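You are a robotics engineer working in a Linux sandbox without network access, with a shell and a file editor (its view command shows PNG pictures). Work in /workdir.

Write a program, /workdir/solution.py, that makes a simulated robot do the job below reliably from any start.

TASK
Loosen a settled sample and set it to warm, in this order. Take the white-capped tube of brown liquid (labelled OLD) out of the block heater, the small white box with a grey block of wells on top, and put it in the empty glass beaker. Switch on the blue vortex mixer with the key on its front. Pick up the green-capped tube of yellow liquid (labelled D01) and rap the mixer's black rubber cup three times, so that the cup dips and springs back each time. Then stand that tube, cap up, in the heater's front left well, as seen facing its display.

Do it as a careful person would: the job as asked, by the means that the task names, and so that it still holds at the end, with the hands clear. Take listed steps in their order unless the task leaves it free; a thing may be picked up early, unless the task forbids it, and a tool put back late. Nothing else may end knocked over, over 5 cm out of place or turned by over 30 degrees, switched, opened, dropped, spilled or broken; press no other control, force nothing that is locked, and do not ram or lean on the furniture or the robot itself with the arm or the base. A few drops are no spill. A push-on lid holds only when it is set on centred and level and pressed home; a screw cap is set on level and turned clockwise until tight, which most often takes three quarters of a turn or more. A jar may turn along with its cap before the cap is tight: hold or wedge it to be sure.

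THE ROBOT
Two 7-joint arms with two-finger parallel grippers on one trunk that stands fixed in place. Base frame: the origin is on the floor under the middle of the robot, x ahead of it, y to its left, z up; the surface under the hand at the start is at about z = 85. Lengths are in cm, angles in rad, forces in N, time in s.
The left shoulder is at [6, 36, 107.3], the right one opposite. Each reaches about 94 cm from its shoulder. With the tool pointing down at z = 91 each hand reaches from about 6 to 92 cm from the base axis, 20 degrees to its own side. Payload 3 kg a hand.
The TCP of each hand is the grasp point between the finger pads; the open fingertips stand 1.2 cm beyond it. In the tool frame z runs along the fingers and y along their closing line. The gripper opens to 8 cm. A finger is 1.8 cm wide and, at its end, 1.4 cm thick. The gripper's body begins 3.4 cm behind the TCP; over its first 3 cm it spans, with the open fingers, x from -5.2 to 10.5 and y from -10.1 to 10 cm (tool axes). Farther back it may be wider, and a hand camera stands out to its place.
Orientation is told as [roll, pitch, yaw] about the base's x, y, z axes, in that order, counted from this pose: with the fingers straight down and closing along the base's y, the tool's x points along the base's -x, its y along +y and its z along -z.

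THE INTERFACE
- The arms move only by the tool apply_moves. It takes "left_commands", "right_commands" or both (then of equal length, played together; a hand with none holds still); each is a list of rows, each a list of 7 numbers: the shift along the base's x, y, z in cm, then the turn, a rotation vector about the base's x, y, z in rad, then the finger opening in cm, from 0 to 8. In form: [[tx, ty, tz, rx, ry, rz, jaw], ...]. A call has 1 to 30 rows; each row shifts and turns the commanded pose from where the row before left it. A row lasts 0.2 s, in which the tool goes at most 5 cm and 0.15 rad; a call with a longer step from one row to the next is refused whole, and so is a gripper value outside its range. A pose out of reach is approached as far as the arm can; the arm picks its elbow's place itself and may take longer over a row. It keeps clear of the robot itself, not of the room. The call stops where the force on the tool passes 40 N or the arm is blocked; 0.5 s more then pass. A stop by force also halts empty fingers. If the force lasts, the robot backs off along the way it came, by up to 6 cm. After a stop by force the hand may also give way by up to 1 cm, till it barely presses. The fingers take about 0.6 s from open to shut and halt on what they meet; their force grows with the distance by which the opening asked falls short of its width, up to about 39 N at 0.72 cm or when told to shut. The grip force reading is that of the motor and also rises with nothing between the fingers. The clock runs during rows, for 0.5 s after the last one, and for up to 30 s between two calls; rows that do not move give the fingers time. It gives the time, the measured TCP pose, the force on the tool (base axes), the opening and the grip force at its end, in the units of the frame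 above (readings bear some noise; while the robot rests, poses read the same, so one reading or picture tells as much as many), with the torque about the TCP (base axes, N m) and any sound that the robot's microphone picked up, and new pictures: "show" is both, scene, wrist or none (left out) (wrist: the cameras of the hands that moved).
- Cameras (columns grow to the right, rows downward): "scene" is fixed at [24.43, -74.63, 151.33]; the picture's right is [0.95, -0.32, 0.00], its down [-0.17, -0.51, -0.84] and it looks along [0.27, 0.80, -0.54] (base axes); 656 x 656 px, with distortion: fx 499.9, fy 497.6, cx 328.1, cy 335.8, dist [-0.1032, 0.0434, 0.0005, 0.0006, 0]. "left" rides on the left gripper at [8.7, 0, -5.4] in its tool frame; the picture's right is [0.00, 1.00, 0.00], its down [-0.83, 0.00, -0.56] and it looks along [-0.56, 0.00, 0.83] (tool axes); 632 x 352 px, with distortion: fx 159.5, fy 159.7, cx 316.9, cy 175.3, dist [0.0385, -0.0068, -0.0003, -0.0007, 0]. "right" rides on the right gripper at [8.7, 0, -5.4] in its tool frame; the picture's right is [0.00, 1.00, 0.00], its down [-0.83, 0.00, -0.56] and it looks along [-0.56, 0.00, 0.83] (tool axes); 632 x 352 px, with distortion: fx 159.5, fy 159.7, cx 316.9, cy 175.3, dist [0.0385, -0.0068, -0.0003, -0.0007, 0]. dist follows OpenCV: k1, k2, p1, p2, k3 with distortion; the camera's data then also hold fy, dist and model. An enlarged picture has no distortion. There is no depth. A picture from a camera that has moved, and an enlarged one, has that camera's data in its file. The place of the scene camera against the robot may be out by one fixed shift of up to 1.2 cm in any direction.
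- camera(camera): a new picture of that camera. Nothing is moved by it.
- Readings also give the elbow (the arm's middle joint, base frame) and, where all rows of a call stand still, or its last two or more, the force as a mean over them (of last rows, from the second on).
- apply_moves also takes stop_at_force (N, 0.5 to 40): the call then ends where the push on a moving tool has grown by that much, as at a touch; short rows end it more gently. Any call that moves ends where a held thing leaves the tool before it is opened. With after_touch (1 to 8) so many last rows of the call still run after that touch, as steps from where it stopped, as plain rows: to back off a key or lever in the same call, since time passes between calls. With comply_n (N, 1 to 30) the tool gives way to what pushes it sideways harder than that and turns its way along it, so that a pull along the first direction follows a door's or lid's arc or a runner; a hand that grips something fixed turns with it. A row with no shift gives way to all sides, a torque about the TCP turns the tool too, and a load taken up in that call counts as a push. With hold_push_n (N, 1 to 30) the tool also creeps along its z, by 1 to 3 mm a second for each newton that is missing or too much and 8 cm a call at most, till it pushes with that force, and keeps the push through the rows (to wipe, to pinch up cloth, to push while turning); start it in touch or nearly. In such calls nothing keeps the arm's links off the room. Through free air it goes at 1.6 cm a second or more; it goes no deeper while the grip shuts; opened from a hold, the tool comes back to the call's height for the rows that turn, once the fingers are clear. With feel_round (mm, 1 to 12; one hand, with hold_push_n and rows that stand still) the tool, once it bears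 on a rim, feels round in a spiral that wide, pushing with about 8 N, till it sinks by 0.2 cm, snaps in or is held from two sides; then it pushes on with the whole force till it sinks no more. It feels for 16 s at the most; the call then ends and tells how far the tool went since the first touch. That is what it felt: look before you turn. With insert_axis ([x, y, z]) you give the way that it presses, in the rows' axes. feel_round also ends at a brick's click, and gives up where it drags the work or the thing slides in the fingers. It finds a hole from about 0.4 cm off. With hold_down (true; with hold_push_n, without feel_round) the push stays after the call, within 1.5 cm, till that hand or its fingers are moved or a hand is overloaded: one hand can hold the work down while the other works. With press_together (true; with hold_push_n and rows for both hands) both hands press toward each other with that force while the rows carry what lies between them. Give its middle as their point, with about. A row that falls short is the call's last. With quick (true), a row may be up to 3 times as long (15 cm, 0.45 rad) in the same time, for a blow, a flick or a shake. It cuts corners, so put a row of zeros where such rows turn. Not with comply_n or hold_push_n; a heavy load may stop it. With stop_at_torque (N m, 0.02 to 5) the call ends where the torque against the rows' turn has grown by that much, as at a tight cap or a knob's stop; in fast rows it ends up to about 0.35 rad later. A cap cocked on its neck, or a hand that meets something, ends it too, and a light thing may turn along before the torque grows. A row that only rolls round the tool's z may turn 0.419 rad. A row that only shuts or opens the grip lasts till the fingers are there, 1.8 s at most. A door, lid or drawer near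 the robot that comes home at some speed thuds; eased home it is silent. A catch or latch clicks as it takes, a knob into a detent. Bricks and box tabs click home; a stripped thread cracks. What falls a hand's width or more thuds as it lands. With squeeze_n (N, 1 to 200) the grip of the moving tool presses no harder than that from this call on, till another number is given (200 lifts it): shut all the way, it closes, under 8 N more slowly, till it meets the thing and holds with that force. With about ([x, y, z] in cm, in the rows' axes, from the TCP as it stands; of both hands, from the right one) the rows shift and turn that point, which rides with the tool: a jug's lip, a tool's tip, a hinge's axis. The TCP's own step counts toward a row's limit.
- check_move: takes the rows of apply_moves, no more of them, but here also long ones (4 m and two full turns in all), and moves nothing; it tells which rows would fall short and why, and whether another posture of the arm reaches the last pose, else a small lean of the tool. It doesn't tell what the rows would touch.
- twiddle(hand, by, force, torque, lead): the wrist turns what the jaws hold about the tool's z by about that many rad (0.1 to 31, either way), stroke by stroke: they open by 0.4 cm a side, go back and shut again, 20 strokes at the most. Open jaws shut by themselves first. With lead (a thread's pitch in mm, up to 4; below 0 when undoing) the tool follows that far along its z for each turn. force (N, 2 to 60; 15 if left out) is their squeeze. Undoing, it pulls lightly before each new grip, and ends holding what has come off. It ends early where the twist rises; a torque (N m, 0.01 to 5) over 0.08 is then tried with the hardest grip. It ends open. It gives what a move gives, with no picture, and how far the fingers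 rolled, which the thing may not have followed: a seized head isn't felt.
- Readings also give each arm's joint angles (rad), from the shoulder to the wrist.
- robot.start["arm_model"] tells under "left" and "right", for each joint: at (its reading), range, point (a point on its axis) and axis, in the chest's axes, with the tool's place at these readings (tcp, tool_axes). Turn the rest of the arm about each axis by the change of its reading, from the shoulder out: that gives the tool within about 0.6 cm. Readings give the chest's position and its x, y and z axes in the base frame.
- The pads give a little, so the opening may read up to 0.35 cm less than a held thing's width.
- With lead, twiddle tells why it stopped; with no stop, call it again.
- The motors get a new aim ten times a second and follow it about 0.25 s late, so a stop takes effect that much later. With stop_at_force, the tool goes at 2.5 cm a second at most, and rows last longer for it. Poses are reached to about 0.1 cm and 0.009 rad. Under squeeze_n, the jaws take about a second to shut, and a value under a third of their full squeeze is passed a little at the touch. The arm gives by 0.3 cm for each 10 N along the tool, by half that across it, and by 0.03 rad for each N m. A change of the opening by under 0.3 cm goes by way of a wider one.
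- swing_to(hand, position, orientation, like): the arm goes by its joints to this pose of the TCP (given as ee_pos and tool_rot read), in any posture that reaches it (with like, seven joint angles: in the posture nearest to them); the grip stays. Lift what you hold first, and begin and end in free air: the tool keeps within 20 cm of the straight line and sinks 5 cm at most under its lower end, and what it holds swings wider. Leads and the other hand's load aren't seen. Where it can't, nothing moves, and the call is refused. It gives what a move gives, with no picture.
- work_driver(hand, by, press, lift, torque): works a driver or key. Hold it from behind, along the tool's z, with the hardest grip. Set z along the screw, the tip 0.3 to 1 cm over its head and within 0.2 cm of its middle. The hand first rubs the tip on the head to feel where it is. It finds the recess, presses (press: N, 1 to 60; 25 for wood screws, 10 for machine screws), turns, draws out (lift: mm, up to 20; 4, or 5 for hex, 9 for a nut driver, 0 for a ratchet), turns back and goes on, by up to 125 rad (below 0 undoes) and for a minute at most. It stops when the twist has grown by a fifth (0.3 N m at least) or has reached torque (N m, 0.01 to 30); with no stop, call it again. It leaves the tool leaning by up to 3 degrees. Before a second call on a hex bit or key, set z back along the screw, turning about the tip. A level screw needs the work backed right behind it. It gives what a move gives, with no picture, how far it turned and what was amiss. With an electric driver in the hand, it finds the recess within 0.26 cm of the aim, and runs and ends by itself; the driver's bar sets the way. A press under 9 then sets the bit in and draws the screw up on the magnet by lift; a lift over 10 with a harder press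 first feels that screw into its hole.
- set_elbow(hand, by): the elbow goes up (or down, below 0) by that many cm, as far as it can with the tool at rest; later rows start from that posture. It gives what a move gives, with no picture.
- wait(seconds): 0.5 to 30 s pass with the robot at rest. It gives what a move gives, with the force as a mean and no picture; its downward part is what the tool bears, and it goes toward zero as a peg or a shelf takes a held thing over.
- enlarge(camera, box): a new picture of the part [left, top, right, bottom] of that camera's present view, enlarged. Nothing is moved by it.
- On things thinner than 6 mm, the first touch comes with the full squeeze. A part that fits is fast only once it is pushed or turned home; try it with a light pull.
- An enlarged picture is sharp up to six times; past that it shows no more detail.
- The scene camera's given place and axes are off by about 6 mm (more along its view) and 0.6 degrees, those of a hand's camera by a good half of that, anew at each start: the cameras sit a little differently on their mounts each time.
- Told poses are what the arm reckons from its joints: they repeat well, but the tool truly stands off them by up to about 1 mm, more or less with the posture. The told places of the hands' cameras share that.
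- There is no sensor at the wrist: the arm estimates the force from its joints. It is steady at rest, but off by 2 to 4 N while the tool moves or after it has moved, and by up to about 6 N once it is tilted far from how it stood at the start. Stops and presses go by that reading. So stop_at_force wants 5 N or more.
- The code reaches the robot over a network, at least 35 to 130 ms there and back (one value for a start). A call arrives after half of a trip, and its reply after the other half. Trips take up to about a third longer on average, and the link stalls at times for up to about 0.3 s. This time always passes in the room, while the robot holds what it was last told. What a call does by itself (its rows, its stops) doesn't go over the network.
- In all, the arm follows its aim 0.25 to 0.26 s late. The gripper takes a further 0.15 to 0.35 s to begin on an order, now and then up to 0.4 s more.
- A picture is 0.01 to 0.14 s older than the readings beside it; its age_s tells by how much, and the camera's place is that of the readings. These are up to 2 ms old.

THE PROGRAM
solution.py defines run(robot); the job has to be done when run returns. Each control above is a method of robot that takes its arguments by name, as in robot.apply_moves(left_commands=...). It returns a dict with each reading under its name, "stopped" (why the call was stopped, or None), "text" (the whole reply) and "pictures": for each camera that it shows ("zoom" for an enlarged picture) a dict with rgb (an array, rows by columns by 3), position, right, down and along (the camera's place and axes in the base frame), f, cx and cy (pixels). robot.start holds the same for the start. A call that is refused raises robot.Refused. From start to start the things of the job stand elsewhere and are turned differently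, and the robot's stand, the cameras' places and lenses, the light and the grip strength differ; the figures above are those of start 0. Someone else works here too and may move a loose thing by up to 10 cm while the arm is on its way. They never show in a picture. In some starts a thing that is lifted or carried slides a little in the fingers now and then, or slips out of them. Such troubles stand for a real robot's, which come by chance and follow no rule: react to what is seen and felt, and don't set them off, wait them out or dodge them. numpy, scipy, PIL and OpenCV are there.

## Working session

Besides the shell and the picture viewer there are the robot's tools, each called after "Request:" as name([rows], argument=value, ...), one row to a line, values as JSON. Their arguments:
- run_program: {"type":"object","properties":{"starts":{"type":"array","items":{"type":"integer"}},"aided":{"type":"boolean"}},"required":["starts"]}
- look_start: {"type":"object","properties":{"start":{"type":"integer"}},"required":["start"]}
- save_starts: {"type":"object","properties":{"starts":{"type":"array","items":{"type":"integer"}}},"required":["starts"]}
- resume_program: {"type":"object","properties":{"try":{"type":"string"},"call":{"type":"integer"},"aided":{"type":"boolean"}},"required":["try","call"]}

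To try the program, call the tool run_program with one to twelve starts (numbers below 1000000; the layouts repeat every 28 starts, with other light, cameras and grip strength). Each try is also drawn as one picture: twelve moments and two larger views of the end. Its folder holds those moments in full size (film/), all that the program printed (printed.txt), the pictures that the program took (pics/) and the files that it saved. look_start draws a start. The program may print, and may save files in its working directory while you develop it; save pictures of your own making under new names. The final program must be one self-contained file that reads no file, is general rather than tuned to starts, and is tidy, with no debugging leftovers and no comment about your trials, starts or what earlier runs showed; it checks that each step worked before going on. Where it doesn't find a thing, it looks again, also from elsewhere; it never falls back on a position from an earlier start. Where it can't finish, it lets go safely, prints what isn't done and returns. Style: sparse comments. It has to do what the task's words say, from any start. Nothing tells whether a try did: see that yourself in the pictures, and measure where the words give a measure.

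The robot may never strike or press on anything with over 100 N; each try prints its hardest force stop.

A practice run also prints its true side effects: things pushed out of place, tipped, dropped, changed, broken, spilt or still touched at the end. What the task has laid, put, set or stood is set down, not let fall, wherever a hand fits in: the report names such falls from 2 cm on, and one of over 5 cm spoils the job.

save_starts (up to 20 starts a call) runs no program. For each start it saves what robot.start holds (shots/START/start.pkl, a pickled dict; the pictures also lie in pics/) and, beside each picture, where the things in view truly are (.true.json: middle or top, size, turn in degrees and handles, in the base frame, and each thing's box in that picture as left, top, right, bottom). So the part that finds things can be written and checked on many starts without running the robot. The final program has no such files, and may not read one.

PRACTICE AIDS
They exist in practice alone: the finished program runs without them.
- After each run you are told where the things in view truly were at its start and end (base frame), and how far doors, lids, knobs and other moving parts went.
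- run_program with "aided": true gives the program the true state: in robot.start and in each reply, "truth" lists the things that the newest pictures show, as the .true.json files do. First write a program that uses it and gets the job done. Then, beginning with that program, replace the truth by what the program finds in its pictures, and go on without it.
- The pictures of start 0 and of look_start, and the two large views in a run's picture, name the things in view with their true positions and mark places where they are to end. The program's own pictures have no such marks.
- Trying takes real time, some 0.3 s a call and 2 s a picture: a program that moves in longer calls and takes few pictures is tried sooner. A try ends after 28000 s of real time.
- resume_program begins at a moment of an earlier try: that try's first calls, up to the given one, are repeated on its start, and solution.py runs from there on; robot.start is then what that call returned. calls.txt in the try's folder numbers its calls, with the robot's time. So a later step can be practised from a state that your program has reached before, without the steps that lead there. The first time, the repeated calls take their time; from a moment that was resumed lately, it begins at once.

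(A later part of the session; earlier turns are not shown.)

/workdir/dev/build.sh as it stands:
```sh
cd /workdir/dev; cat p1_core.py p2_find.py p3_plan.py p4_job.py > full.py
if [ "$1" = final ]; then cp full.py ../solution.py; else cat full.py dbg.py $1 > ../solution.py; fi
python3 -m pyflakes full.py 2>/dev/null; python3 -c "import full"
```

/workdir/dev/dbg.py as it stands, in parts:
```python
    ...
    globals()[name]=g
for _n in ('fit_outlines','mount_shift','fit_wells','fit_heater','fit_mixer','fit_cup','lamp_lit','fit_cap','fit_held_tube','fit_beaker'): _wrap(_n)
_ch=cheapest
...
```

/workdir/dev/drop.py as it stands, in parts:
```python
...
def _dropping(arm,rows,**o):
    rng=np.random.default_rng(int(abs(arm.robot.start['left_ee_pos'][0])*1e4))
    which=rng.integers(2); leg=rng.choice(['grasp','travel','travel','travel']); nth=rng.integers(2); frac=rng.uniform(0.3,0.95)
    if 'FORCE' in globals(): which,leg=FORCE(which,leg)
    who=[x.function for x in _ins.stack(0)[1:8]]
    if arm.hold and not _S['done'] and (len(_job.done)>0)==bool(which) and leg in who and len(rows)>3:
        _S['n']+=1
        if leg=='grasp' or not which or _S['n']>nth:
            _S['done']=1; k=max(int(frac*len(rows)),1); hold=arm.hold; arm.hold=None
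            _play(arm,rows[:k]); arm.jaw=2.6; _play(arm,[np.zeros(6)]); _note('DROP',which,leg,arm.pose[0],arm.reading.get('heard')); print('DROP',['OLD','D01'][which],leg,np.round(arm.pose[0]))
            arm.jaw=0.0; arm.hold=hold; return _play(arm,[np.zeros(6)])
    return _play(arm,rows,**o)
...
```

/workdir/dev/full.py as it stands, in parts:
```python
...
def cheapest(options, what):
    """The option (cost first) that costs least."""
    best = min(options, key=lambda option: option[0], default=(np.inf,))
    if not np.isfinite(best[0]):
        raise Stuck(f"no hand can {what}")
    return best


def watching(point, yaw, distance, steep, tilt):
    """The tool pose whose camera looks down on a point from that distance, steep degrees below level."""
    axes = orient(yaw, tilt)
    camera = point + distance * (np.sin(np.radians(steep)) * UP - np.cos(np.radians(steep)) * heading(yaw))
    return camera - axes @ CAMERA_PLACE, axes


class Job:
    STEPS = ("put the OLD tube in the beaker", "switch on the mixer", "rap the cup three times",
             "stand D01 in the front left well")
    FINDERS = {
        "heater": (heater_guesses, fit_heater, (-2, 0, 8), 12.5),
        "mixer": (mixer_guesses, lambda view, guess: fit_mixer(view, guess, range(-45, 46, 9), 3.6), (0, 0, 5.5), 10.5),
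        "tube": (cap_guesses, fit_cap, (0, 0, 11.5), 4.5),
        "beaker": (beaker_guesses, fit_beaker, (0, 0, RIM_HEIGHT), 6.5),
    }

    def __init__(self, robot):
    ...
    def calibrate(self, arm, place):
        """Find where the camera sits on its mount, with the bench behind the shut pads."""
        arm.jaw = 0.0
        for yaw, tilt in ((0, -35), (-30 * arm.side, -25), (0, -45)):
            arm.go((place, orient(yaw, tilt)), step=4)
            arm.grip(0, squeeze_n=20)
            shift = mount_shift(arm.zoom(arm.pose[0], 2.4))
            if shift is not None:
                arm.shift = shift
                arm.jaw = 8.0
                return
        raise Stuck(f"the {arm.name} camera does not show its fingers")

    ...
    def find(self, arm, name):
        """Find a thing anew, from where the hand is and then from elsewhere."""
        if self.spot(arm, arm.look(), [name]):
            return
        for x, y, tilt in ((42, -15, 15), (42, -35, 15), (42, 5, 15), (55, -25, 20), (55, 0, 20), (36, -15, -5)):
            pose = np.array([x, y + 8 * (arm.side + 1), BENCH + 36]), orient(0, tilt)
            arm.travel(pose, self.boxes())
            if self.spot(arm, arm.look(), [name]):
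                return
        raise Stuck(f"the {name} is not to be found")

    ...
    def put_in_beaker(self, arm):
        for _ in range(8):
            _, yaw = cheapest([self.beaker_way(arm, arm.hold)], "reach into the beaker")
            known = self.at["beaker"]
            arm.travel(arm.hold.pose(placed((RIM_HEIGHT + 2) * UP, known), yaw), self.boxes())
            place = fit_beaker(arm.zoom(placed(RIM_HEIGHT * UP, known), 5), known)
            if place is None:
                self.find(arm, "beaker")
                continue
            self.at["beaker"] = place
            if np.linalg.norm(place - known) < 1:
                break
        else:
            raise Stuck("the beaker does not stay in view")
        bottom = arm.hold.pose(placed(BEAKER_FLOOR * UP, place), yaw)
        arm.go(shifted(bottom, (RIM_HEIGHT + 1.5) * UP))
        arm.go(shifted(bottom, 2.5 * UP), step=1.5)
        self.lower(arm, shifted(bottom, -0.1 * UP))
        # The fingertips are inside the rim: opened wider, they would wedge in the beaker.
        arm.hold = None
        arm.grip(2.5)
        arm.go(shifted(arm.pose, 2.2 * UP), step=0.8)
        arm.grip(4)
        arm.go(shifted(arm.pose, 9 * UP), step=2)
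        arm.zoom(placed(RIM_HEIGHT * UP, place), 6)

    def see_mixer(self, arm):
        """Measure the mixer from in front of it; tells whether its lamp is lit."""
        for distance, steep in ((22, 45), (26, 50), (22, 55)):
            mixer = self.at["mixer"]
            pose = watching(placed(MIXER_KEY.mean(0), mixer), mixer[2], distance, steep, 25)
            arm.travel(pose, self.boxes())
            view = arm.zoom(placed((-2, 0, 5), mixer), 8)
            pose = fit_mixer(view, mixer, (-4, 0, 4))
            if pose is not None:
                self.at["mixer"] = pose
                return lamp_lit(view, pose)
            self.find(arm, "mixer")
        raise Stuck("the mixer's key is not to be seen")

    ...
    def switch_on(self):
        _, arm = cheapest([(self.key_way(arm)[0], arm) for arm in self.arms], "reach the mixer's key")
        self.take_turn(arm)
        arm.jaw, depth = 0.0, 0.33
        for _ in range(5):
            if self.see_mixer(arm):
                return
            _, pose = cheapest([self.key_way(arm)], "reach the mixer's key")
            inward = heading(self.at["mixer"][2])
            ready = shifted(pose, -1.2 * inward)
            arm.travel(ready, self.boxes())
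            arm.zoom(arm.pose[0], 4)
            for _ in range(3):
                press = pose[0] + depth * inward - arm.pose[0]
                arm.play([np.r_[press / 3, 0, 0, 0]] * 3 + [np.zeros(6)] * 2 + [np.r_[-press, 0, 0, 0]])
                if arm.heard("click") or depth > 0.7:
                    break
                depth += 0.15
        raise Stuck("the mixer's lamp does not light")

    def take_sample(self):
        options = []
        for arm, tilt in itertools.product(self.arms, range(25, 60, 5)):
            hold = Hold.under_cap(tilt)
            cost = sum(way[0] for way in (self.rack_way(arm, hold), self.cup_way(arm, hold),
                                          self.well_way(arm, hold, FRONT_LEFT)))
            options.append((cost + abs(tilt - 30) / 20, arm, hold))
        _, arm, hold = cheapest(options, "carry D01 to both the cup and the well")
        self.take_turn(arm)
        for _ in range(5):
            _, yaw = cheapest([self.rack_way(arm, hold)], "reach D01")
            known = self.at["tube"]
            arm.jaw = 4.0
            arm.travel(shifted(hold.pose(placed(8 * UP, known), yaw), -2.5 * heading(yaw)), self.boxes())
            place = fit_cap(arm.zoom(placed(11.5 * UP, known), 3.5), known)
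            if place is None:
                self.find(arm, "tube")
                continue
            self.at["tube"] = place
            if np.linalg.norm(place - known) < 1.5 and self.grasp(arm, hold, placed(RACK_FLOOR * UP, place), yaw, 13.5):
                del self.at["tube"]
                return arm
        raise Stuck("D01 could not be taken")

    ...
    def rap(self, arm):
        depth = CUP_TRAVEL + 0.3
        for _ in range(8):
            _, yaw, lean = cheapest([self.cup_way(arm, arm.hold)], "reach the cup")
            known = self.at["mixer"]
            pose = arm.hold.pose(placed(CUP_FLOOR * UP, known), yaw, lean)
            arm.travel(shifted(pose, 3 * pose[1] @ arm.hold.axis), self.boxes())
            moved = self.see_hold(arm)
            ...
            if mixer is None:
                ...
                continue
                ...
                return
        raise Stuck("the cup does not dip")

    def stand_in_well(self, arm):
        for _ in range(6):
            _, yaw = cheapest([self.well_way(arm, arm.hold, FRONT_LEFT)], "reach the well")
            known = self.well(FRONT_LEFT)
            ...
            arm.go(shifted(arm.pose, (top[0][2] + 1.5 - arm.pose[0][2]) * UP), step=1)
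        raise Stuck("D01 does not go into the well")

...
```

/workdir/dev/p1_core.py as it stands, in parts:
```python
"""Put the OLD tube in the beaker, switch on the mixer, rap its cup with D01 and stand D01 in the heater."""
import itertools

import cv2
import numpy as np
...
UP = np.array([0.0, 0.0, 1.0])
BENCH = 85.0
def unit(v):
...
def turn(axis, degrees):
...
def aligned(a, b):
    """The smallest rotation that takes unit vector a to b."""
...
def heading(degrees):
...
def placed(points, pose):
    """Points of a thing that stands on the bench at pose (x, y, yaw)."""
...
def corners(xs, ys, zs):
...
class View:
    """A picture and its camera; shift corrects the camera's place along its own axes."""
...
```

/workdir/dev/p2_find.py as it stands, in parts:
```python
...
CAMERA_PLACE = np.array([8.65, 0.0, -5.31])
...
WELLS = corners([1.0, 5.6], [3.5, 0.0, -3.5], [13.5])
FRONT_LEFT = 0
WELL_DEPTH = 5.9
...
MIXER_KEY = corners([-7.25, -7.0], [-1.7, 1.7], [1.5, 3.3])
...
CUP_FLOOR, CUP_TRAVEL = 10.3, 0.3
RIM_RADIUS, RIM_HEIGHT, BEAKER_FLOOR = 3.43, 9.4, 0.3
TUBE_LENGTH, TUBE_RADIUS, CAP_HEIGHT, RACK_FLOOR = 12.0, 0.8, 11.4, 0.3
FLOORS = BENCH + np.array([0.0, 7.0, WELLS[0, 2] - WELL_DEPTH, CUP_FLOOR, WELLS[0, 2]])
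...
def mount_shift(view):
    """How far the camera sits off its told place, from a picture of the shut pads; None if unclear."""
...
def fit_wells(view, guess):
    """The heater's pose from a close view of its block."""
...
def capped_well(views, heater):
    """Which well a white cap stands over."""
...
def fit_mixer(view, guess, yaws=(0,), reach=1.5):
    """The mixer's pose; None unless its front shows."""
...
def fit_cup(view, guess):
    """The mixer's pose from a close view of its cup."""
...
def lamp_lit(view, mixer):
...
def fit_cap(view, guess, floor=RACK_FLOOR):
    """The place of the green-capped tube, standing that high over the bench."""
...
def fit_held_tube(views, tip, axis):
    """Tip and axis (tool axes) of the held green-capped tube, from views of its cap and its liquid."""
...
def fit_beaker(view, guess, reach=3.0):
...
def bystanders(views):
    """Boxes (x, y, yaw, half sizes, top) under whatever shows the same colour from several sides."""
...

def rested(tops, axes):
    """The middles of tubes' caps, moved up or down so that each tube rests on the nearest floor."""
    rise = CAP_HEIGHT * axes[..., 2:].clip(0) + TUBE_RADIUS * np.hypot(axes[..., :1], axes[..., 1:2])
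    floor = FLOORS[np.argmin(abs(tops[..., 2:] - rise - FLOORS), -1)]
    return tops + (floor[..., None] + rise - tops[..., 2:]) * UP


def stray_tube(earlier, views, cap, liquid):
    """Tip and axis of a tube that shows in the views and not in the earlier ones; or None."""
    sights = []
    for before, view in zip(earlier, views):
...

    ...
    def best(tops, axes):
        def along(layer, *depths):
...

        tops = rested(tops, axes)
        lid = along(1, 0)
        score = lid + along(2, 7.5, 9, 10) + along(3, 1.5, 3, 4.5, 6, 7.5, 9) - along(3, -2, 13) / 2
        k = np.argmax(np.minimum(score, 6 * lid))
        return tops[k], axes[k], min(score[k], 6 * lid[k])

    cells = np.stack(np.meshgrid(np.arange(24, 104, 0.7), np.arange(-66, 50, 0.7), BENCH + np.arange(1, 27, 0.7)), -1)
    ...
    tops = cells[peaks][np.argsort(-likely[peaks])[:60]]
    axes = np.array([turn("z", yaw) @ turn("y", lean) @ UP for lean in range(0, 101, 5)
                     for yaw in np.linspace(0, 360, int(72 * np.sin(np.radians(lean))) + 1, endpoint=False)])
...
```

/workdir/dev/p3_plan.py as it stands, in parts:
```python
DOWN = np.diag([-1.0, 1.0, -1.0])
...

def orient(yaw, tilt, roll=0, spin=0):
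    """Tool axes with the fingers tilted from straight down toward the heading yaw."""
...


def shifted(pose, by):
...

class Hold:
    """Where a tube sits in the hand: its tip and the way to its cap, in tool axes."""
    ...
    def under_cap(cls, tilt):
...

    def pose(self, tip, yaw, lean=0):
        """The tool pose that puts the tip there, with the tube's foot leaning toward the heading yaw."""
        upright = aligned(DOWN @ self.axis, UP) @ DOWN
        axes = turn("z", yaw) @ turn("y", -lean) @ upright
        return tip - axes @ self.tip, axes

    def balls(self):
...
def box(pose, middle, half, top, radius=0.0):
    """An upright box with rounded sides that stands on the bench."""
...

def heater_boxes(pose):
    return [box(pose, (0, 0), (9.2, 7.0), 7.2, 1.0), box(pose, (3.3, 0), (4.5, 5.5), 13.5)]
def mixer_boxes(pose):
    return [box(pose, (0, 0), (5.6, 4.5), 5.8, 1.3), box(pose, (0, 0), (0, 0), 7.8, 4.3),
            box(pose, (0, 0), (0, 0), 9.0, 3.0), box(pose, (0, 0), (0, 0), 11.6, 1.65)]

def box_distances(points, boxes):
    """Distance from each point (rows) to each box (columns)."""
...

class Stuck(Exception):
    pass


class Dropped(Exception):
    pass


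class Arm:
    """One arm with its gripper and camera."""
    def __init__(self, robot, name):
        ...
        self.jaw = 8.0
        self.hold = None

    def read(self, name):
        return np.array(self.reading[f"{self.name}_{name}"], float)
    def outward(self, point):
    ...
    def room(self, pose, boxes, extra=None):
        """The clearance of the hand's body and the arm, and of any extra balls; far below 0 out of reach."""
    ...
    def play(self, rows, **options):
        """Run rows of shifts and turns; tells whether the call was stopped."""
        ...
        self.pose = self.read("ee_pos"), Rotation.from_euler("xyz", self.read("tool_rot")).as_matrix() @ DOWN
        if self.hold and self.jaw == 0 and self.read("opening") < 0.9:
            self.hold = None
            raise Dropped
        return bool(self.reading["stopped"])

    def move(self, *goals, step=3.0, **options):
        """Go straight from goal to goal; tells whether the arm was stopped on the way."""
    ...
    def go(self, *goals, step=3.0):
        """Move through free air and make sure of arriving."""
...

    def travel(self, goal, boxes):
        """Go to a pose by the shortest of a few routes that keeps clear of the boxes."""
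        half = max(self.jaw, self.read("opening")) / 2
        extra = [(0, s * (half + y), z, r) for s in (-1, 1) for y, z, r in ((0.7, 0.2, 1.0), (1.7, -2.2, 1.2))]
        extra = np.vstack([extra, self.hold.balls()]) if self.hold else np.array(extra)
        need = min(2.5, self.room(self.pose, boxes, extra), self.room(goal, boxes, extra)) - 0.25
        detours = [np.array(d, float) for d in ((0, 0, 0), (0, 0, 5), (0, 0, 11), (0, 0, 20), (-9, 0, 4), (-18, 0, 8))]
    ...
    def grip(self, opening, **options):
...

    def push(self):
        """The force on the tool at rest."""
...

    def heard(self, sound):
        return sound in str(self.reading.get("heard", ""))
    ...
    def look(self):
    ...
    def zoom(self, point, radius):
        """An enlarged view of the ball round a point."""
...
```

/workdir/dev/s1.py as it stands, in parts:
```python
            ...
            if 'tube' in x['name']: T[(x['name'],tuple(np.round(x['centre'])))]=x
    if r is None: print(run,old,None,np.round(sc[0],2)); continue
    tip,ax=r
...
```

```bash
cd /workdir/dev
python3 - <<'E'
s=open('p2_find.py').read()
i=s.index('def rested'); j=s.index('def stray_tube')
s=s[:i]+'''def rested(tops, axes):
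    """The nearest cap middles and axes with which tubes stand, lean or lie on one of the floors."""
    up = axes[:, 2:]
    axes = unit(np.where(up > 0.975, UP, np.where(up < 0.2, axes * [1, 1, 0] + 0.03 * UP, axes)))
    rise = CAP_HEIGHT * axes[:, 2] + TUBE_RADIUS * np.hypot(axes[:, 0], axes[:, 1])
    floor = FLOORS[np.argmin(abs((tops[:, 2] - rise)[:, None] - FLOORS), 1)]
    return np.c_[tops[:, :2], floor + rise], axes


'''+s[j:]
s=s.replace('''        tops = rested(tops, axes)
        lid = along(1, 0)
        score = lid + along(2, 7.5, 9, 10) + along(3, 1.5, 3, 4.5, 6, 7.5, 9) - along(3, -2, 13) / 2
        k = np.argmax(np.minimum(score, 6 * lid))
        return tops[k], axes[k], min(score[k], 6 * lid[k])
''','''        tops, axes = rested(tops, axes)
        whole = along(1, 0) + along(2, 7.5, 9, 10) + along(3, 1.5, 3, 4.5, 6, 7.5, 9) - along(3, -2, 13) / 2
        scores = np.minimum(whole, 6 * along(1, 0))
        return tops[scores.argmax()], axes[scores.argmax()], scores.max()
''').replace('range(0, 101, 5)','range(0, 91, 5)')
open('p2_find.py','w').write(s)

s=open('p3_plan.py').read()
s=s.replace('''def orient(''','''def finger_balls(opening):
    return np.array([(0, side * (opening / 2 + y), z, r)
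                     for side in (-1, 1) for y, z, r in ((0.7, 0.2, 1.0), (1.7, -2.2, 1.2))])


def finger_ends(opening):
    return corners([-0.93, 0.93], [-opening / 2 - 1.3, opening / 2 + 1.3], [1.2])


def orient(''')
s=s.replace('''    def pose(self, tip, yaw, lean=0):
        """The tool pose that puts the tip there, with the tube's foot leaning toward the heading yaw."""
        upright = aligned(DOWN @ self.axis, UP) @ DOWN
        axes = turn("z", yaw) @ turn("y", -lean) @ upright
''','''    def pose(self, tip, yaw, axis=UP):
        """The tool pose that puts the tube's tip and axis there, turned by yaw about the tube."""
        axes = aligned(UP, axis) @ turn("z", yaw) @ aligned(DOWN @ self.axis, UP) @ DOWN
''')
s=s.replace('''class Stuck(Exception):
    pass


class Dropped(Exception):
    pass
''','''class Trouble(Exception):
    pass
''').replace('Stuck','Trouble')
s=s.replace('''        self.hold = None

    def read''','''        self.hold = self.tip = None

    def read''')
s=s.replace('''        if self.hold and self.jaw == 0 and self.read("opening") < 0.9:
            self.hold = None
            raise Dropped
''','''        if self.hold:
            self.tip = self.pose[0] + self.pose[1] @ self.hold.tip
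            if self.read("opening") < 1.0:
                self.hold = None
                raise Trouble("the tube has slipped out of the fingers")
''')
s=s.replace('''        half = max(self.jaw, self.read("opening")) / 2
        extra = [(0, s * (half + y), z, r) for s in (-1, 1) for y, z, r in ((0.7, 0.2, 1.0), (1.7, -2.2, 1.2))]
        extra = np.vstack([extra, self.hold.balls()]) if self.hold else np.array(extra)
''','''        extra = finger_balls(max(self.jaw, self.read("opening")))
        if self.hold:
            extra = np.vstack([extra, self.hold.balls()])
''')
s=s.replace('''    def travel(''','''    def ease(self, goal):
        """Go gently to a pose, or till the hand meets something; tells how far short it ended."""
        way, short = unit(goal[0] - self.pose[0]), np.inf
        for _ in range(4):
            stopped = self.move(goal, step=0.5, stop_at_force=10)
            before, short = short, (goal[0] - self.pose[0]) @ way
            if not stopped or short < 0.35 or before - short < 0.15:
                break
        return short

    def travel(''')
i=s.index('    def push('); j=s.index('    def heard')
s=s[:i]+s[j:]
open('p3_plan.py','w').write(s)
E
cat > p4_job.py <<'E'


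def cheapest(options, what):
    """The option (cost first) that costs least."""
    best = min(options, key=lambda option: option[0], default=(np.inf,))
    if not np.isfinite(best[0]):
        raise Trouble(f"no hand can {what}")
    return best


def watching(point, yaw, distance, steep, tilt):
    """The tool pose whose camera looks down on a point from that distance, steep degrees below level."""
    axes = orient(yaw, tilt)
    camera = point + distance * (np.sin(np.radians(steep)) * UP - np.cos(np.radians(steep)) * heading(yaw))
    return camera - axes @ CAMERA_PLACE, axes


def lookout(x, y, yaw=0, tilt=0):
    return np.array([x, y, BENCH + 38]), orient(yaw, tilt)


class Job:
    FINDERS = {
        "heater": (heater_guesses, fit_heater, (-2, 0, 8), 12.5),
        "mixer": (mixer_guesses, lambda view, guess: fit_mixer(view, guess, range(-45, 46, 9), 3.6), (0, 0, 5.5), 10.5),
        "beaker": (beaker_guesses, fit_beaker, (0, 0, RIM_HEIGHT), 6.5),
        "sample": (cap_guesses, fit_cap, (0, 0, 11.5), 4.5),
    }
    LOOKOUTS = (40, -30, 0, 20), (66, -36, 0, -10), (66, -5, -40, 15), (42, -5, 0, 20)

    def __init__(self, robot):
        self.robot = robot
        self.arms = [Arm(robot, "right"), Arm(robot, "left")]
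        self.at, self.others = {}, []
        self.first_views = self.views = None
        self.filled_well, self.beaker_filled, self.raps = None, False, 0
        self.hand = self.home = None  # the arm that has taken a tube which is not yet in its place, and from where
        self.to_do = {"put the OLD tube in the beaker": self.discard_old,
                      "switch on the mixer": self.switch_on,
                      "rap the cup three times with D01": self.rap,
                      "stand D01 in the front left well": self.stand_in_well}

    def boxes(self):
        found = list(self.others)
        if "heater" in self.at:
            found += heater_boxes(self.at["heater"])
        if self.filled_well is not None:
            found.append(box(self.at["heater"], WELLS[self.filled_well, :2], (0, 0), 19.6, 1.2))
        if "mixer" in self.at:
            found += mixer_boxes(self.at["mixer"])
        if "sample" in self.at:
            found.append(pillar(self.at["sample"], 12.3, 1.3))
        if "beaker" in self.at:
            found.append(pillar(self.at["beaker"], *((12.3, 4.6) if self.beaker_filled else (9.5, 3.8))))
        return found

    def well(self, index):
        return placed(WELLS[index], self.at["heater"])

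    def holding(self):
        return self.hand is not None and self.hand.hold is not None

    def rise(self, arm):
        x, _, z = arm.pose[0]
        if z < BENCH + 27:
            arm.move(shifted(arm.pose, 2 * UP))
            arm.travel(shifted(arm.pose, [min(0, 62 - x), 0, BENCH + 28 - z]), self.boxes())

    def park(self, arm):
        goal = lookout(32, 40 * arm.side)
        if np.linalg.norm(arm.pose[0] - goal[0]) > 3:
            self.rise(arm)
            arm.go(lookout(37, arm.pose[0][1]), goal, step=4)

    def take_turn(self, arm):
        for other in self.arms:
            if other is not arm:
                self.park(other)

    # Looking

    def calibrate(self, arm, x, y):
        """Find where the camera sits on its mount, with the bench behind the shut pads."""
        arm.go(lookout(38, arm.pose[0][1]), step=4)
        arm.jaw = 0.0
        for yaw, tilt in ((0, -35), (-30 * arm.side, -25), (0, -45)):
            arm.go(lookout(x, y, yaw, tilt), step=4)
            arm.grip(0, squeeze_n=20)
            shift = mount_shift(arm.zoom(arm.pose[0], 2.4))
            if shift is not None:
                arm.shift, arm.jaw = shift, 8.0
                return
        raise Trouble(f"the {arm.name} camera does not show its fingers")

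    def spot(self, arm, view, name):
        """Look closely at whatever in the view may be that thing; tells whether it was found."""
        guesses, fit, middle, radius = self.FINDERS[name]
        for guess in guesses(view):
            pose = fit(arm.zoom(placed(middle, guess), radius), guess)
            if pose is not None:
                self.at[name] = pose
                return True
        return False

    def find(self, arm, name):
        """Find a thing anew, from where the hand is and then from elsewhere."""
        if self.spot(arm, arm.look(), name):
            return
        for x, y, tilt in ((42, -15, 15), (42, -35, 15), (42, 5, 15), (55, -25, 20), (55, 0, 20), (36, -15, -5)):
            arm.travel(lookout(x, y + 8 * (arm.side + 1), 0, tilt), self.boxes())
            if self.spot(arm, arm.look(), name):
                return
        raise Trouble(f"the {name} is not to be found")

    def look_round(self, wanted):
        """View the bench from above, from several sides, and find these things on the way."""
        arm, self.views = self.arms[0], []
        self.take_turn(arm)
        self.rise(arm)
        arm.jaw = 8.0
        for place in self.LOOKOUTS:
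            arm.go(lookout(*place), step=4)
            self.views.append(arm.look())
            wanted = [name for name in wanted if not self.spot(arm, self.views[-1], name)]

    def survey(self):
        right, left = self.arms
        self.calibrate(left, 36, 20)
        left.go(lookout(36, 20, -10, 20), step=4)
        views = [View(left.first, left.shift), left.look()]
        self.park(left)
        self.calibrate(right, 40, -30)
        self.look_round(self.FINDERS)
        self.first_views = self.views
        views += [View(right.first, right.shift), *self.views]
        self.others = [[*found[:5], 2.0, found[5] + 1.5] for found in bystanders(views)]
        for name in self.FINDERS:
            if name not in self.at:
                self.find(right, name)
        known = heater_boxes(self.at["heater"]) + mixer_boxes(self.at["mixer"]) + [pillar(self.at["sample"], 12.3, 1.3)]
        self.others = [b for b in self.others if box_distances(np.array([[*b[:2], BENCH]]), known).min() > 2]

    def search(self, cap, liquid):
        """Tip and axis of a tube that has got away; None if it shows nowhere new."""
        if self.hand is None:
            return None
        self.look_round(["heater", "mixer", "beaker"])
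        return stray_tube(self.first_views, self.views, cap, liquid)

    def see_wells(self, arm):
        """Measure the heater's wells from close by; tells whether they were where expected."""
        pose = fit_wells(arm.zoom(placed(WELLS.mean(0), self.at["heater"]), 5.5), self.at["heater"])
        if pose is None:
            self.find(arm, "heater")
            return False
        self.at["heater"] = pose
        return True

    def see_mixer(self, arm):
        """Measure the mixer from in front of it; tells whether its lamp is lit."""
        for distance, steep in ((22, 45), (26, 50), (22, 55)):
            known = self.at["mixer"]
            arm.travel(watching(placed(MIXER_KEY.mean(0), known), known[2], distance, steep, 25), self.boxes())
            view = arm.zoom(placed((-2, 0, 5), known), 8)
            pose = fit_mixer(view, known, (-4, 0, 4))
            if pose is not None:
                self.at["mixer"] = pose
                return lamp_lit(view, pose)
            self.find(arm, "mixer")
        raise Trouble("the mixer's key is not to be seen")

    @staticmethod
    def see_hold(arm):
        """Measure how D01 sits in the hand; tells how far its tip has moved (infinite if unclear)."""
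        hold = arm.hold
        views = [arm.zoom(arm.pose[0] + arm.pose[1] @ (hold.tip + up * hold.axis), radius)
                 for up, radius in ((11.2, 2.0), (1.8, 4.0))]
        found = fit_held_tube(views, hold.tip, hold.axis)
        if found is None:
            return np.inf
        arm.hold = Hold(*found)
        return np.linalg.norm(arm.hold.tip - hold.tip)

    # Choosing how to reach: each way is a cost, followed by what sets the hand's pose

    def upright_way(self, arm, hold, tip, lift, turns):
        ways, boxes = [], self.boxes()
        for yaw in arm.outward(tip) + np.array(turns):
            pose = hold.pose(tip, yaw)
            ways.append((arm.strain([pose, shifted(pose, lift * UP)], boxes), yaw))
        return min(ways)

    def well_way(self, arm, hold, index=FRONT_LEFT):
        return self.upright_way(arm, hold, self.well(index) - WELL_DEPTH * UP, WELL_DEPTH + 1.5, range(-30, 31, 10))

    def beaker_way(self, arm, hold):
        return self.upright_way(arm, hold, placed(BEAKER_FLOOR * UP, self.at["beaker"]), 11, range(-90, 121, 10))

    def rack_way(self, arm, hold):
        place = self.at.pop("sample")
        way = self.upright_way(arm, hold, placed(RACK_FLOOR * UP, place), 13.5, range(-80, 81, 10))
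        self.at["sample"] = place
        return way

    def cup_way(self, arm, hold):
        floor, boxes, ways = placed(CUP_FLOOR * UP, self.at["mixer"]), self.boxes(), []
        for yaw, lean in itertools.product(arm.outward(floor) + np.arange(-30, 31, 10), range(0, 27, 2)):
            axis = turn("z", yaw) @ turn("y", -lean) @ UP
            pose = hold.pose(floor, yaw, axis)
            ways.append((arm.strain([shifted(pose, -0.7 * axis), shifted(pose, 3 * axis)], boxes) + lean / 5, yaw, axis))
        return min(ways, key=lambda way: way[0])

    def key_way(self, arm):
        """The way to touch the key with the leading corner of the shut fingers."""
        mixer, boxes, ways = self.at["mixer"], self.boxes(), []
        inward, key = heading(mixer[2]), placed([-7.3, 0, 2.55], mixer)
        for yaw, tilt, roll, spin in itertools.product(range(-40, 41, 10), range(16, 41, 4), range(-14, 15, 7), (0, 180)):
            axes = orient(mixer[2] + yaw, tilt, roll, spin)
            ends = finger_ends(0) @ axes.T
            lead = ends @ inward
            share = np.exp((lead - lead.max()) / 0.4)
            touch = share @ ends / share.sum()
            pose = key - touch - (lead.max() - touch @ inward) * inward, axes
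            cost = arm.strain([shifted(pose, 0.3 * inward), shifted(pose, -1.2 * inward)], boxes)
            ways.append((cost + (yaw / 30) ** 2 + (roll / 14) ** 2 + spin / 90, pose))
        return min(ways, key=lambda way: way[0])

    def holds(self, *ways):
        """(cost, arm, hold) for each grip with which a tube can go all these ways."""
        for arm, tilt in itertools.product(self.arms, range(25, 65, 5)):
            hold = Hold.under_cap(tilt)
            cost = sum(way(arm, hold)[0] for way in ways) + abs(tilt - 30) / 20
            if np.isfinite(cost):
                yield cost, arm, hold

    # Taking a tube and letting it go

    def grasp(self, arm, hold, tip, yaw, lift, axis=UP):
        pose = hold.pose(tip, yaw, axis)
        arm.jaw = 4.0
        arm.go(backed(pose, 4.5))
        self.hand, self.home, arm.tip = arm, (tip, yaw, axis), tip
        if arm.ease(pose) > 0.6 or not 1.3 < arm.grip(0, squeeze_n=30) < 2.3:
            self.release(arm)
            raise Trouble("the fingers did not get hold of the tube")
        arm.hold = hold
        arm.go(shifted(arm.pose, lift * UP), step=1.5)

    @staticmethod
    def release(arm):
        arm.hold = None
        arm.grip(4)
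        arm.go(backed(arm.pose, 5), step=1.5)

    def take_old(self):
        well = self.filled_well = capped_well(self.views, self.at["heater"])
        tube, self.filled_well = self.filled_well, None
        _, arm, hold = cheapest(self.holds(lambda *grip: self.well_way(*grip, well), self.beaker_way), "carry OLD")
        _, yaw = self.well_way(arm, hold, well)
        self.filled_well = tube
        self.take_turn(arm)
        arm.jaw = 4.0
        for _ in range(3):
            arm.travel(shifted(hold.pose(self.well(well) + 2 * UP, yaw), -3 * heading(yaw)), self.boxes())
            if self.see_wells(arm):
                self.filled_well = None
                return self.grasp(arm, hold, self.well(well) - WELL_DEPTH * UP, yaw, WELL_DEPTH + 1.5)
        raise Trouble("the heater's wells are not to be seen")

    def take_sample(self):
        if "sample" not in self.at:
            self.find(self.arms[0], "sample")
        _, arm, hold = cheapest(self.holds(self.rack_way, self.cup_way, self.well_way), "carry D01")
        self.take_turn(arm)
        arm.jaw = 4.0
        for _ in range(4):
            _, yaw = cheapest([self.rack_way(arm, hold)], "reach D01")
            known = self.at["sample"]
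            arm.travel(shifted(hold.pose(placed(8 * UP, known), yaw), -2.5 * heading(yaw)), self.boxes())
            place = fit_cap(arm.zoom(placed(11.5 * UP, known), 3.5), known)
            if place is None:
                self.find(arm, "sample")
            elif np.linalg.norm(place - known) > 1.5:
                self.at["sample"] = place
            else:
                del self.at["sample"]
                return self.grasp(arm, hold, placed(RACK_FLOOR * UP, place), yaw, 13.5)
        raise Trouble("D01 does not stay in view")

    def pick_up(self, tip, axis, *ways):
        """Take a fallen tube, however it stands or lies, so that it can go these ways."""
        boxes, options, lift = self.boxes(), [], RIM_HEIGHT + 1
        floor = tip[2] - TUBE_RADIUS * np.hypot(*axis[:2])
        for (cost, arm, hold), yaw in itertools.product(self.holds(*ways), range(0, 360, 5)):
            place, axes = hold.pose(tip, yaw, axis)
            higher = max(floor + 0.1 - np.min(finger_ends(4) @ axes[2]) - place[2], 0)
            pose = place + higher * UP, axes
            if higher < 0.9 and arm.room(pose, boxes, finger_balls(4)) > -0.2:
                strain = arm.strain([pose, backed(pose, 6), shifted(pose, lift * UP)], boxes)
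                options.append((cost + strain + 10 * higher, arm, Hold((tip - pose[0]) @ axes, hold.axis), yaw))
        _, arm, hold, yaw = cheapest(options, "reach the fallen tube")
        self.take_turn(arm)
        arm.jaw = 4.0
        tube = [pillar(point, point[2] + 1 - BENCH, 1.2) for point in tip + np.outer([1, 4, 7.5, 11], axis)]
        arm.travel(backed(hold.pose(tip, yaw, axis), 6), boxes + tube)
        self.grasp(arm, hold, tip, yaw, lift, axis)

    def pick_up_sample(self, stray):
        if stray is None:
            self.take_sample()
        else:
            self.at.pop("sample", None)
            self.pick_up(*stray, self.well_way, *[self.cup_way] * (self.raps < 3))

    # The steps

    def in_beaker(self, tip):
        return np.linalg.norm((tip - self.at["beaker"])[:2]) < RIM_RADIUS - 0.3

    def discard_old(self):
        if not self.holding():
            stray = self.search("white", "brown")
            if self.hand and self.in_beaker(stray[0] if stray else self.hand.tip):
                self.hand, self.beaker_filled = None, True
                return
            if stray:
                self.pick_up(*stray, self.beaker_way)
            else:
                self.take_old()
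        arm = self.hand
        for _ in range(5):
            _, yaw = cheapest([self.beaker_way(arm, arm.hold)], "reach into the beaker")
            known = self.at["beaker"]
            arm.travel(arm.hold.pose(placed((RIM_HEIGHT + 2) * UP, known), yaw), self.boxes())
            if self.see_beaker(arm) < 1:
                break
        else:
            raise Trouble("the beaker does not stay in view")
        bottom = arm.hold.pose(placed(BEAKER_FLOOR * UP, self.at["beaker"]), yaw)
        arm.go(shifted(bottom, (RIM_HEIGHT + 1.5) * UP))
        arm.go(shifted(bottom, 2.5 * UP), step=1.5)
        if arm.ease(shifted(bottom, -0.1 * UP)) > 1.8:
            raise Trouble("OLD does not go down into the beaker")
        # The fingertips are inside the rim: opened wider, they would wedge in the beaker.
        arm.hold = None
        arm.grip(max(2.5, arm.read("opening") + 0.6))
        arm.go(shifted(arm.pose, 2.2 * UP), step=0.8)
        arm.grip(4)
        arm.go(shifted(arm.pose, 9 * UP), step=2)
        if self.see_beaker(arm) > 1:
            raise Trouble("the beaker is not where OLD was let go")
        self.hand, self.beaker_filled = None, True

    def see_beaker(self, arm):
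        """Measure the beaker's rim from close by; tells how far it is from where it was (infinite if far)."""
        known = self.at["beaker"]
        place = fit_beaker(arm.zoom(placed(RIM_HEIGHT * UP, known), 5), known)
        if place is None:
            self.find(arm, "beaker")
            return np.inf
        self.at["beaker"] = place
        return np.linalg.norm(place - known)

    def switch_on(self):
        _, arm = cheapest([(self.key_way(arm)[0], arm) for arm in self.arms], "reach the mixer's key")
        self.take_turn(arm)
        arm.jaw, depth = 0.0, 0.33
        for _ in range(3):
            if self.see_mixer(arm):
                return
            _, pose = cheapest([self.key_way(arm)], "reach the mixer's key")
            inward = heading(self.at["mixer"][2])
            arm.travel(shifted(pose, -1.2 * inward), self.boxes())
            for _ in range(3):
                press = np.r_[pose[0] + depth * inward - arm.pose[0], 0, 0, 0]
                arm.play([press / 3] * 3 + [np.zeros(6)] * 2 + [-press])
                if arm.heard("click") or depth > 0.7:
                    break
                depth += 0.15
        raise Trouble("the mixer's lamp does not light")

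    def rap(self):
        if not self.holding():
            self.pick_up_sample(self.search("green", "yellow"))
        arm, depth = self.hand, CUP_TRAVEL + 0.3
        for _ in range(6):
            _, yaw, axis = cheapest([self.cup_way(arm, arm.hold)], "reach the cup")
            known = self.at["mixer"]
            arm.travel(arm.hold.pose(placed(CUP_FLOOR * UP, known) + 3 * axis, yaw, axis), self.boxes())
            moved = self.see_hold(arm)
            mixer = fit_cup(arm.zoom(placed(11 * UP, known), 3), known)
            if mixer is None:
                self.find(arm, "mixer")
                continue
            self.at["mixer"] = mixer
            if moved > 1:
                continue
            touch = arm.hold.pose(placed(CUP_FLOOR * UP, mixer), yaw, axis)
            arm.go(shifted(touch, 1.6 * axis))
            while self.raps < 3:
                down, up = touch[0] - depth * axis - arm.pose[0], (depth + 1.6) * axis
                arm.play([np.r_[down, 0, 0, 0], np.zeros(6), np.zeros(6), np.r_[up, 0, 0, 0]])
                if not arm.heard("click"):
                    depth = min(depth + 0.12, CUP_TRAVEL + 0.7)
                    break
                self.raps += 1
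            arm.go(shifted(touch, 3 * axis))
            if self.raps == 3:
                return
        raise Trouble("the cup does not dip")

    def stand_in_well(self):
        if not self.holding():
            stray = self.search("green", "yellow")
            if stray and np.linalg.norm(stray[0] - self.well(FRONT_LEFT) + WELL_DEPTH * UP) < 1.2:
                self.hand, self.filled_well = None, FRONT_LEFT
                return
            self.filled_well = None
            self.pick_up_sample(stray)
        arm = self.hand
        for _ in range(5):
            _, yaw = cheapest([self.well_way(arm, arm.hold)], "reach the well")
            arm.travel(arm.hold.pose(self.well(FRONT_LEFT) + 1.5 * UP, yaw), self.boxes())
            moved = self.see_hold(arm)
            if not self.see_wells(arm) or moved > 0.5:
                continue
            top = arm.hold.pose(self.well(FRONT_LEFT), yaw)
            arm.go(shifted(top, 0.6 * UP))
            arm.move(shifted(top, 0.5 * UP))
            if arm.ease(shifted(top, -(WELL_DEPTH + 0.1) * UP)) < 0.8:
                break
            arm.go(shifted(arm.pose, (top[0][2] + 1.5 - arm.pose[0][2]) * UP), step=1)
        else:
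            raise Trouble("D01 does not go into the well")
        self.release(arm)
        self.filled_well, mouth = FRONT_LEFT, self.well(FRONT_LEFT)
        arm.travel(shifted(top, 2 * UP - 3 * heading(yaw)), self.boxes())
        place = fit_cap(arm.zoom(mouth + 3 * UP, 6), mouth * [1, 1, 0], mouth[2] - WELL_DEPTH - BENCH)
        if place is None or np.linalg.norm((place - mouth)[:2]) > 1.2:
            raise Trouble("D01 does not stand in the well")
        self.hand = None

    def attempt(self, step, tries=4):
        for left in reversed(range(tries)):
            try:
                return step()
            except (Trouble, self.robot.Refused) as trouble:
                if not left:
                    raise
                print(f"Trying again: {trouble}.")

    def work(self):
        self.attempt(self.survey, 2)
        for name, step in list(self.to_do.items()):
            self.attempt(step)
            del self.to_do[name]

    def clear_away(self):
        """Set down a tube that is still held, where it came from if that can be reached, and park both hands."""
        troubles, arm = (Trouble, self.robot.Refused), self.hand
        if self.holding():
            with suppress(*troubles):
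                arm.travel(shifted(arm.hold.pose(*self.home), 7.5 * UP), self.boxes())
        if self.holding():
            with suppress(*troubles):
                arm.ease(shifted(arm.pose, (BENCH - arm.tip[2]) * UP))
                self.release(arm)
        for arm in self.arms:
            with suppress(*troubles):
                self.park(arm)


def run(robot):
    job = Job(robot)
    try:
        job.work()
    except (Trouble, robot.Refused) as trouble:
        print(f"Giving up: {trouble}.")
    job.clear_away()
    print(f"Not done: {'; '.join(job.to_do)}." if job.to_do else "All steps are done.")
E
python3 - <<'E'
s=open('p3_plan.py').read()
s=s.replace('''class Hold:''','''def backed(pose, by):
    return shifted(pose, -by * pose[1][:, 2])


class Hold:''')
s=s.replace('''def heater_boxes''','''def pillar(place, top, radius):
    return [place[0], place[1], 0, 0, 0, radius, BENCH + top]


def heater_boxes''')
s=s.replace('''    return [box(pose, (0, 0), (5.6, 4.5), 5.8, 1.3), box(pose, (0, 0), (0, 0), 7.8, 4.3),
            box(pose, (0, 0), (0, 0), 9.0, 3.0), box(pose, (0, 0), (0, 0), 11.6, 1.65)]''','''    return [box(pose, (0, 0), (5.6, 4.5), 5.8, 1.3), pillar(pose, 7.8, 4.3), pillar(pose, 9.0, 3.0), pillar(pose, 11.6, 1.65)]''')
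open('p3_plan.py','w').write(s)
s=open('p1_core.py').read()
s=s.replace("import itertools\n","import itertools\nfrom contextlib import suppress\n")
open('p1_core.py','w').write(s)
s=open('p4_job.py').read()
s=s.replace('''        well = self.filled_well = capped_well(self.views, self.at["heater"])
        tube, self.filled_well = self.filled_well, None
''','''        well, self.filled_well = capped_well(self.views, self.at["heater"]), None
''').replace("self.filled_well = tube\n","self.filled_well = well\n")
s=s.replace('box(self.at["heater"], WELLS[self.filled_well, :2], (0, 0), 19.6, 1.2)','pillar(self.well(self.filled_well), 19.6, 1.2)')
open('p4_job.py','w').write(s)
s=open('dbg.py').read()
s=s.replace("'fit_beaker')","'fit_beaker','stray_tube','capped_well')")
open('dbg.py','w').write(s)
E
sed -i 's/_job.done)>0/_job.to_do)<4/' drop.py; grep -n to_do drop.py | cut -c1-120; sh build.sh; sed -i 's/np.round(sc\[0\],2)/0/g' s1.py; python3 s1.py 016
```

```text
9:    if arm.hold and not _S['done'] and (len(_job.to_do)<4)==bool(which) and leg in who and len(rows)>3:
016_start1011 False None 0
016_start1012 OLD mid [ 59.3  -35.75  90.9 ] top [ 59.3  -35.75  96.4 ] ax [0. 0. 1.] 0 t 1.3 [[59.5, -35.6, 90.9], [59.5, -35.6, 96.4]]
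016_start1013 True None 0
016_start1014 OLD mid [ 59.07 -10.3   90.9 ] top [ 59.07 -10.3   96.4 ] ax [0. 0. 1.] 0 t 1.3 [[59.2, -10.1, 90.9], [59.2, -10.1, 96.4]]
016_start1015 no after
016_start1016 D01 mid [61.88 -5.88 90.9 ] top [61.88 -5.88 96.4 ] ax [0. 0. 1.] 0 t 1.3 [[62.1, -6.3, 90.9], [62.1, -6.3, 96.4]]
016_start1017 True None 0
016_start1018 OLD mid [ 68.95 -15.35  85.98] top [68.8  -9.85 86.14] ax [-0.03  1.    0.03] 0 t 1.2 [[69.3, -15.2, 85.9], [69.2, -9.7, 86.1]]
016_start1019 OLD mid [ 59.26 -12.97  85.98] top [ 53.77 -12.72  86.14] ax [-1.    0.04  0.03] 0 t 1.2 [[59.6, -13.1, 85.9], [54.1, -12.9, 86.1]]
016_start1020 True None 0
016_start1021 D01 mid [59.3   9.83 90.9 ] top [59.3   9.83 96.4 ] ax [0. 0. 1.] 0 t 1.2 [[59.3, 9.8, 90.9], [59.3, 9.8, 96.4]]
016_start1022 D01 mid [ 77.72 -17.08  90.9 ] top [ 77.72 -17.08  96.4 ] ax [0. 0. 1.] 0 t 1.2 [[77.6, -17.0, 90.9], [77.6, -17.0, 96.4]]
```

```bash
cd /workdir/dev; sh build.sh drop.py
```

```text
(no output)
```

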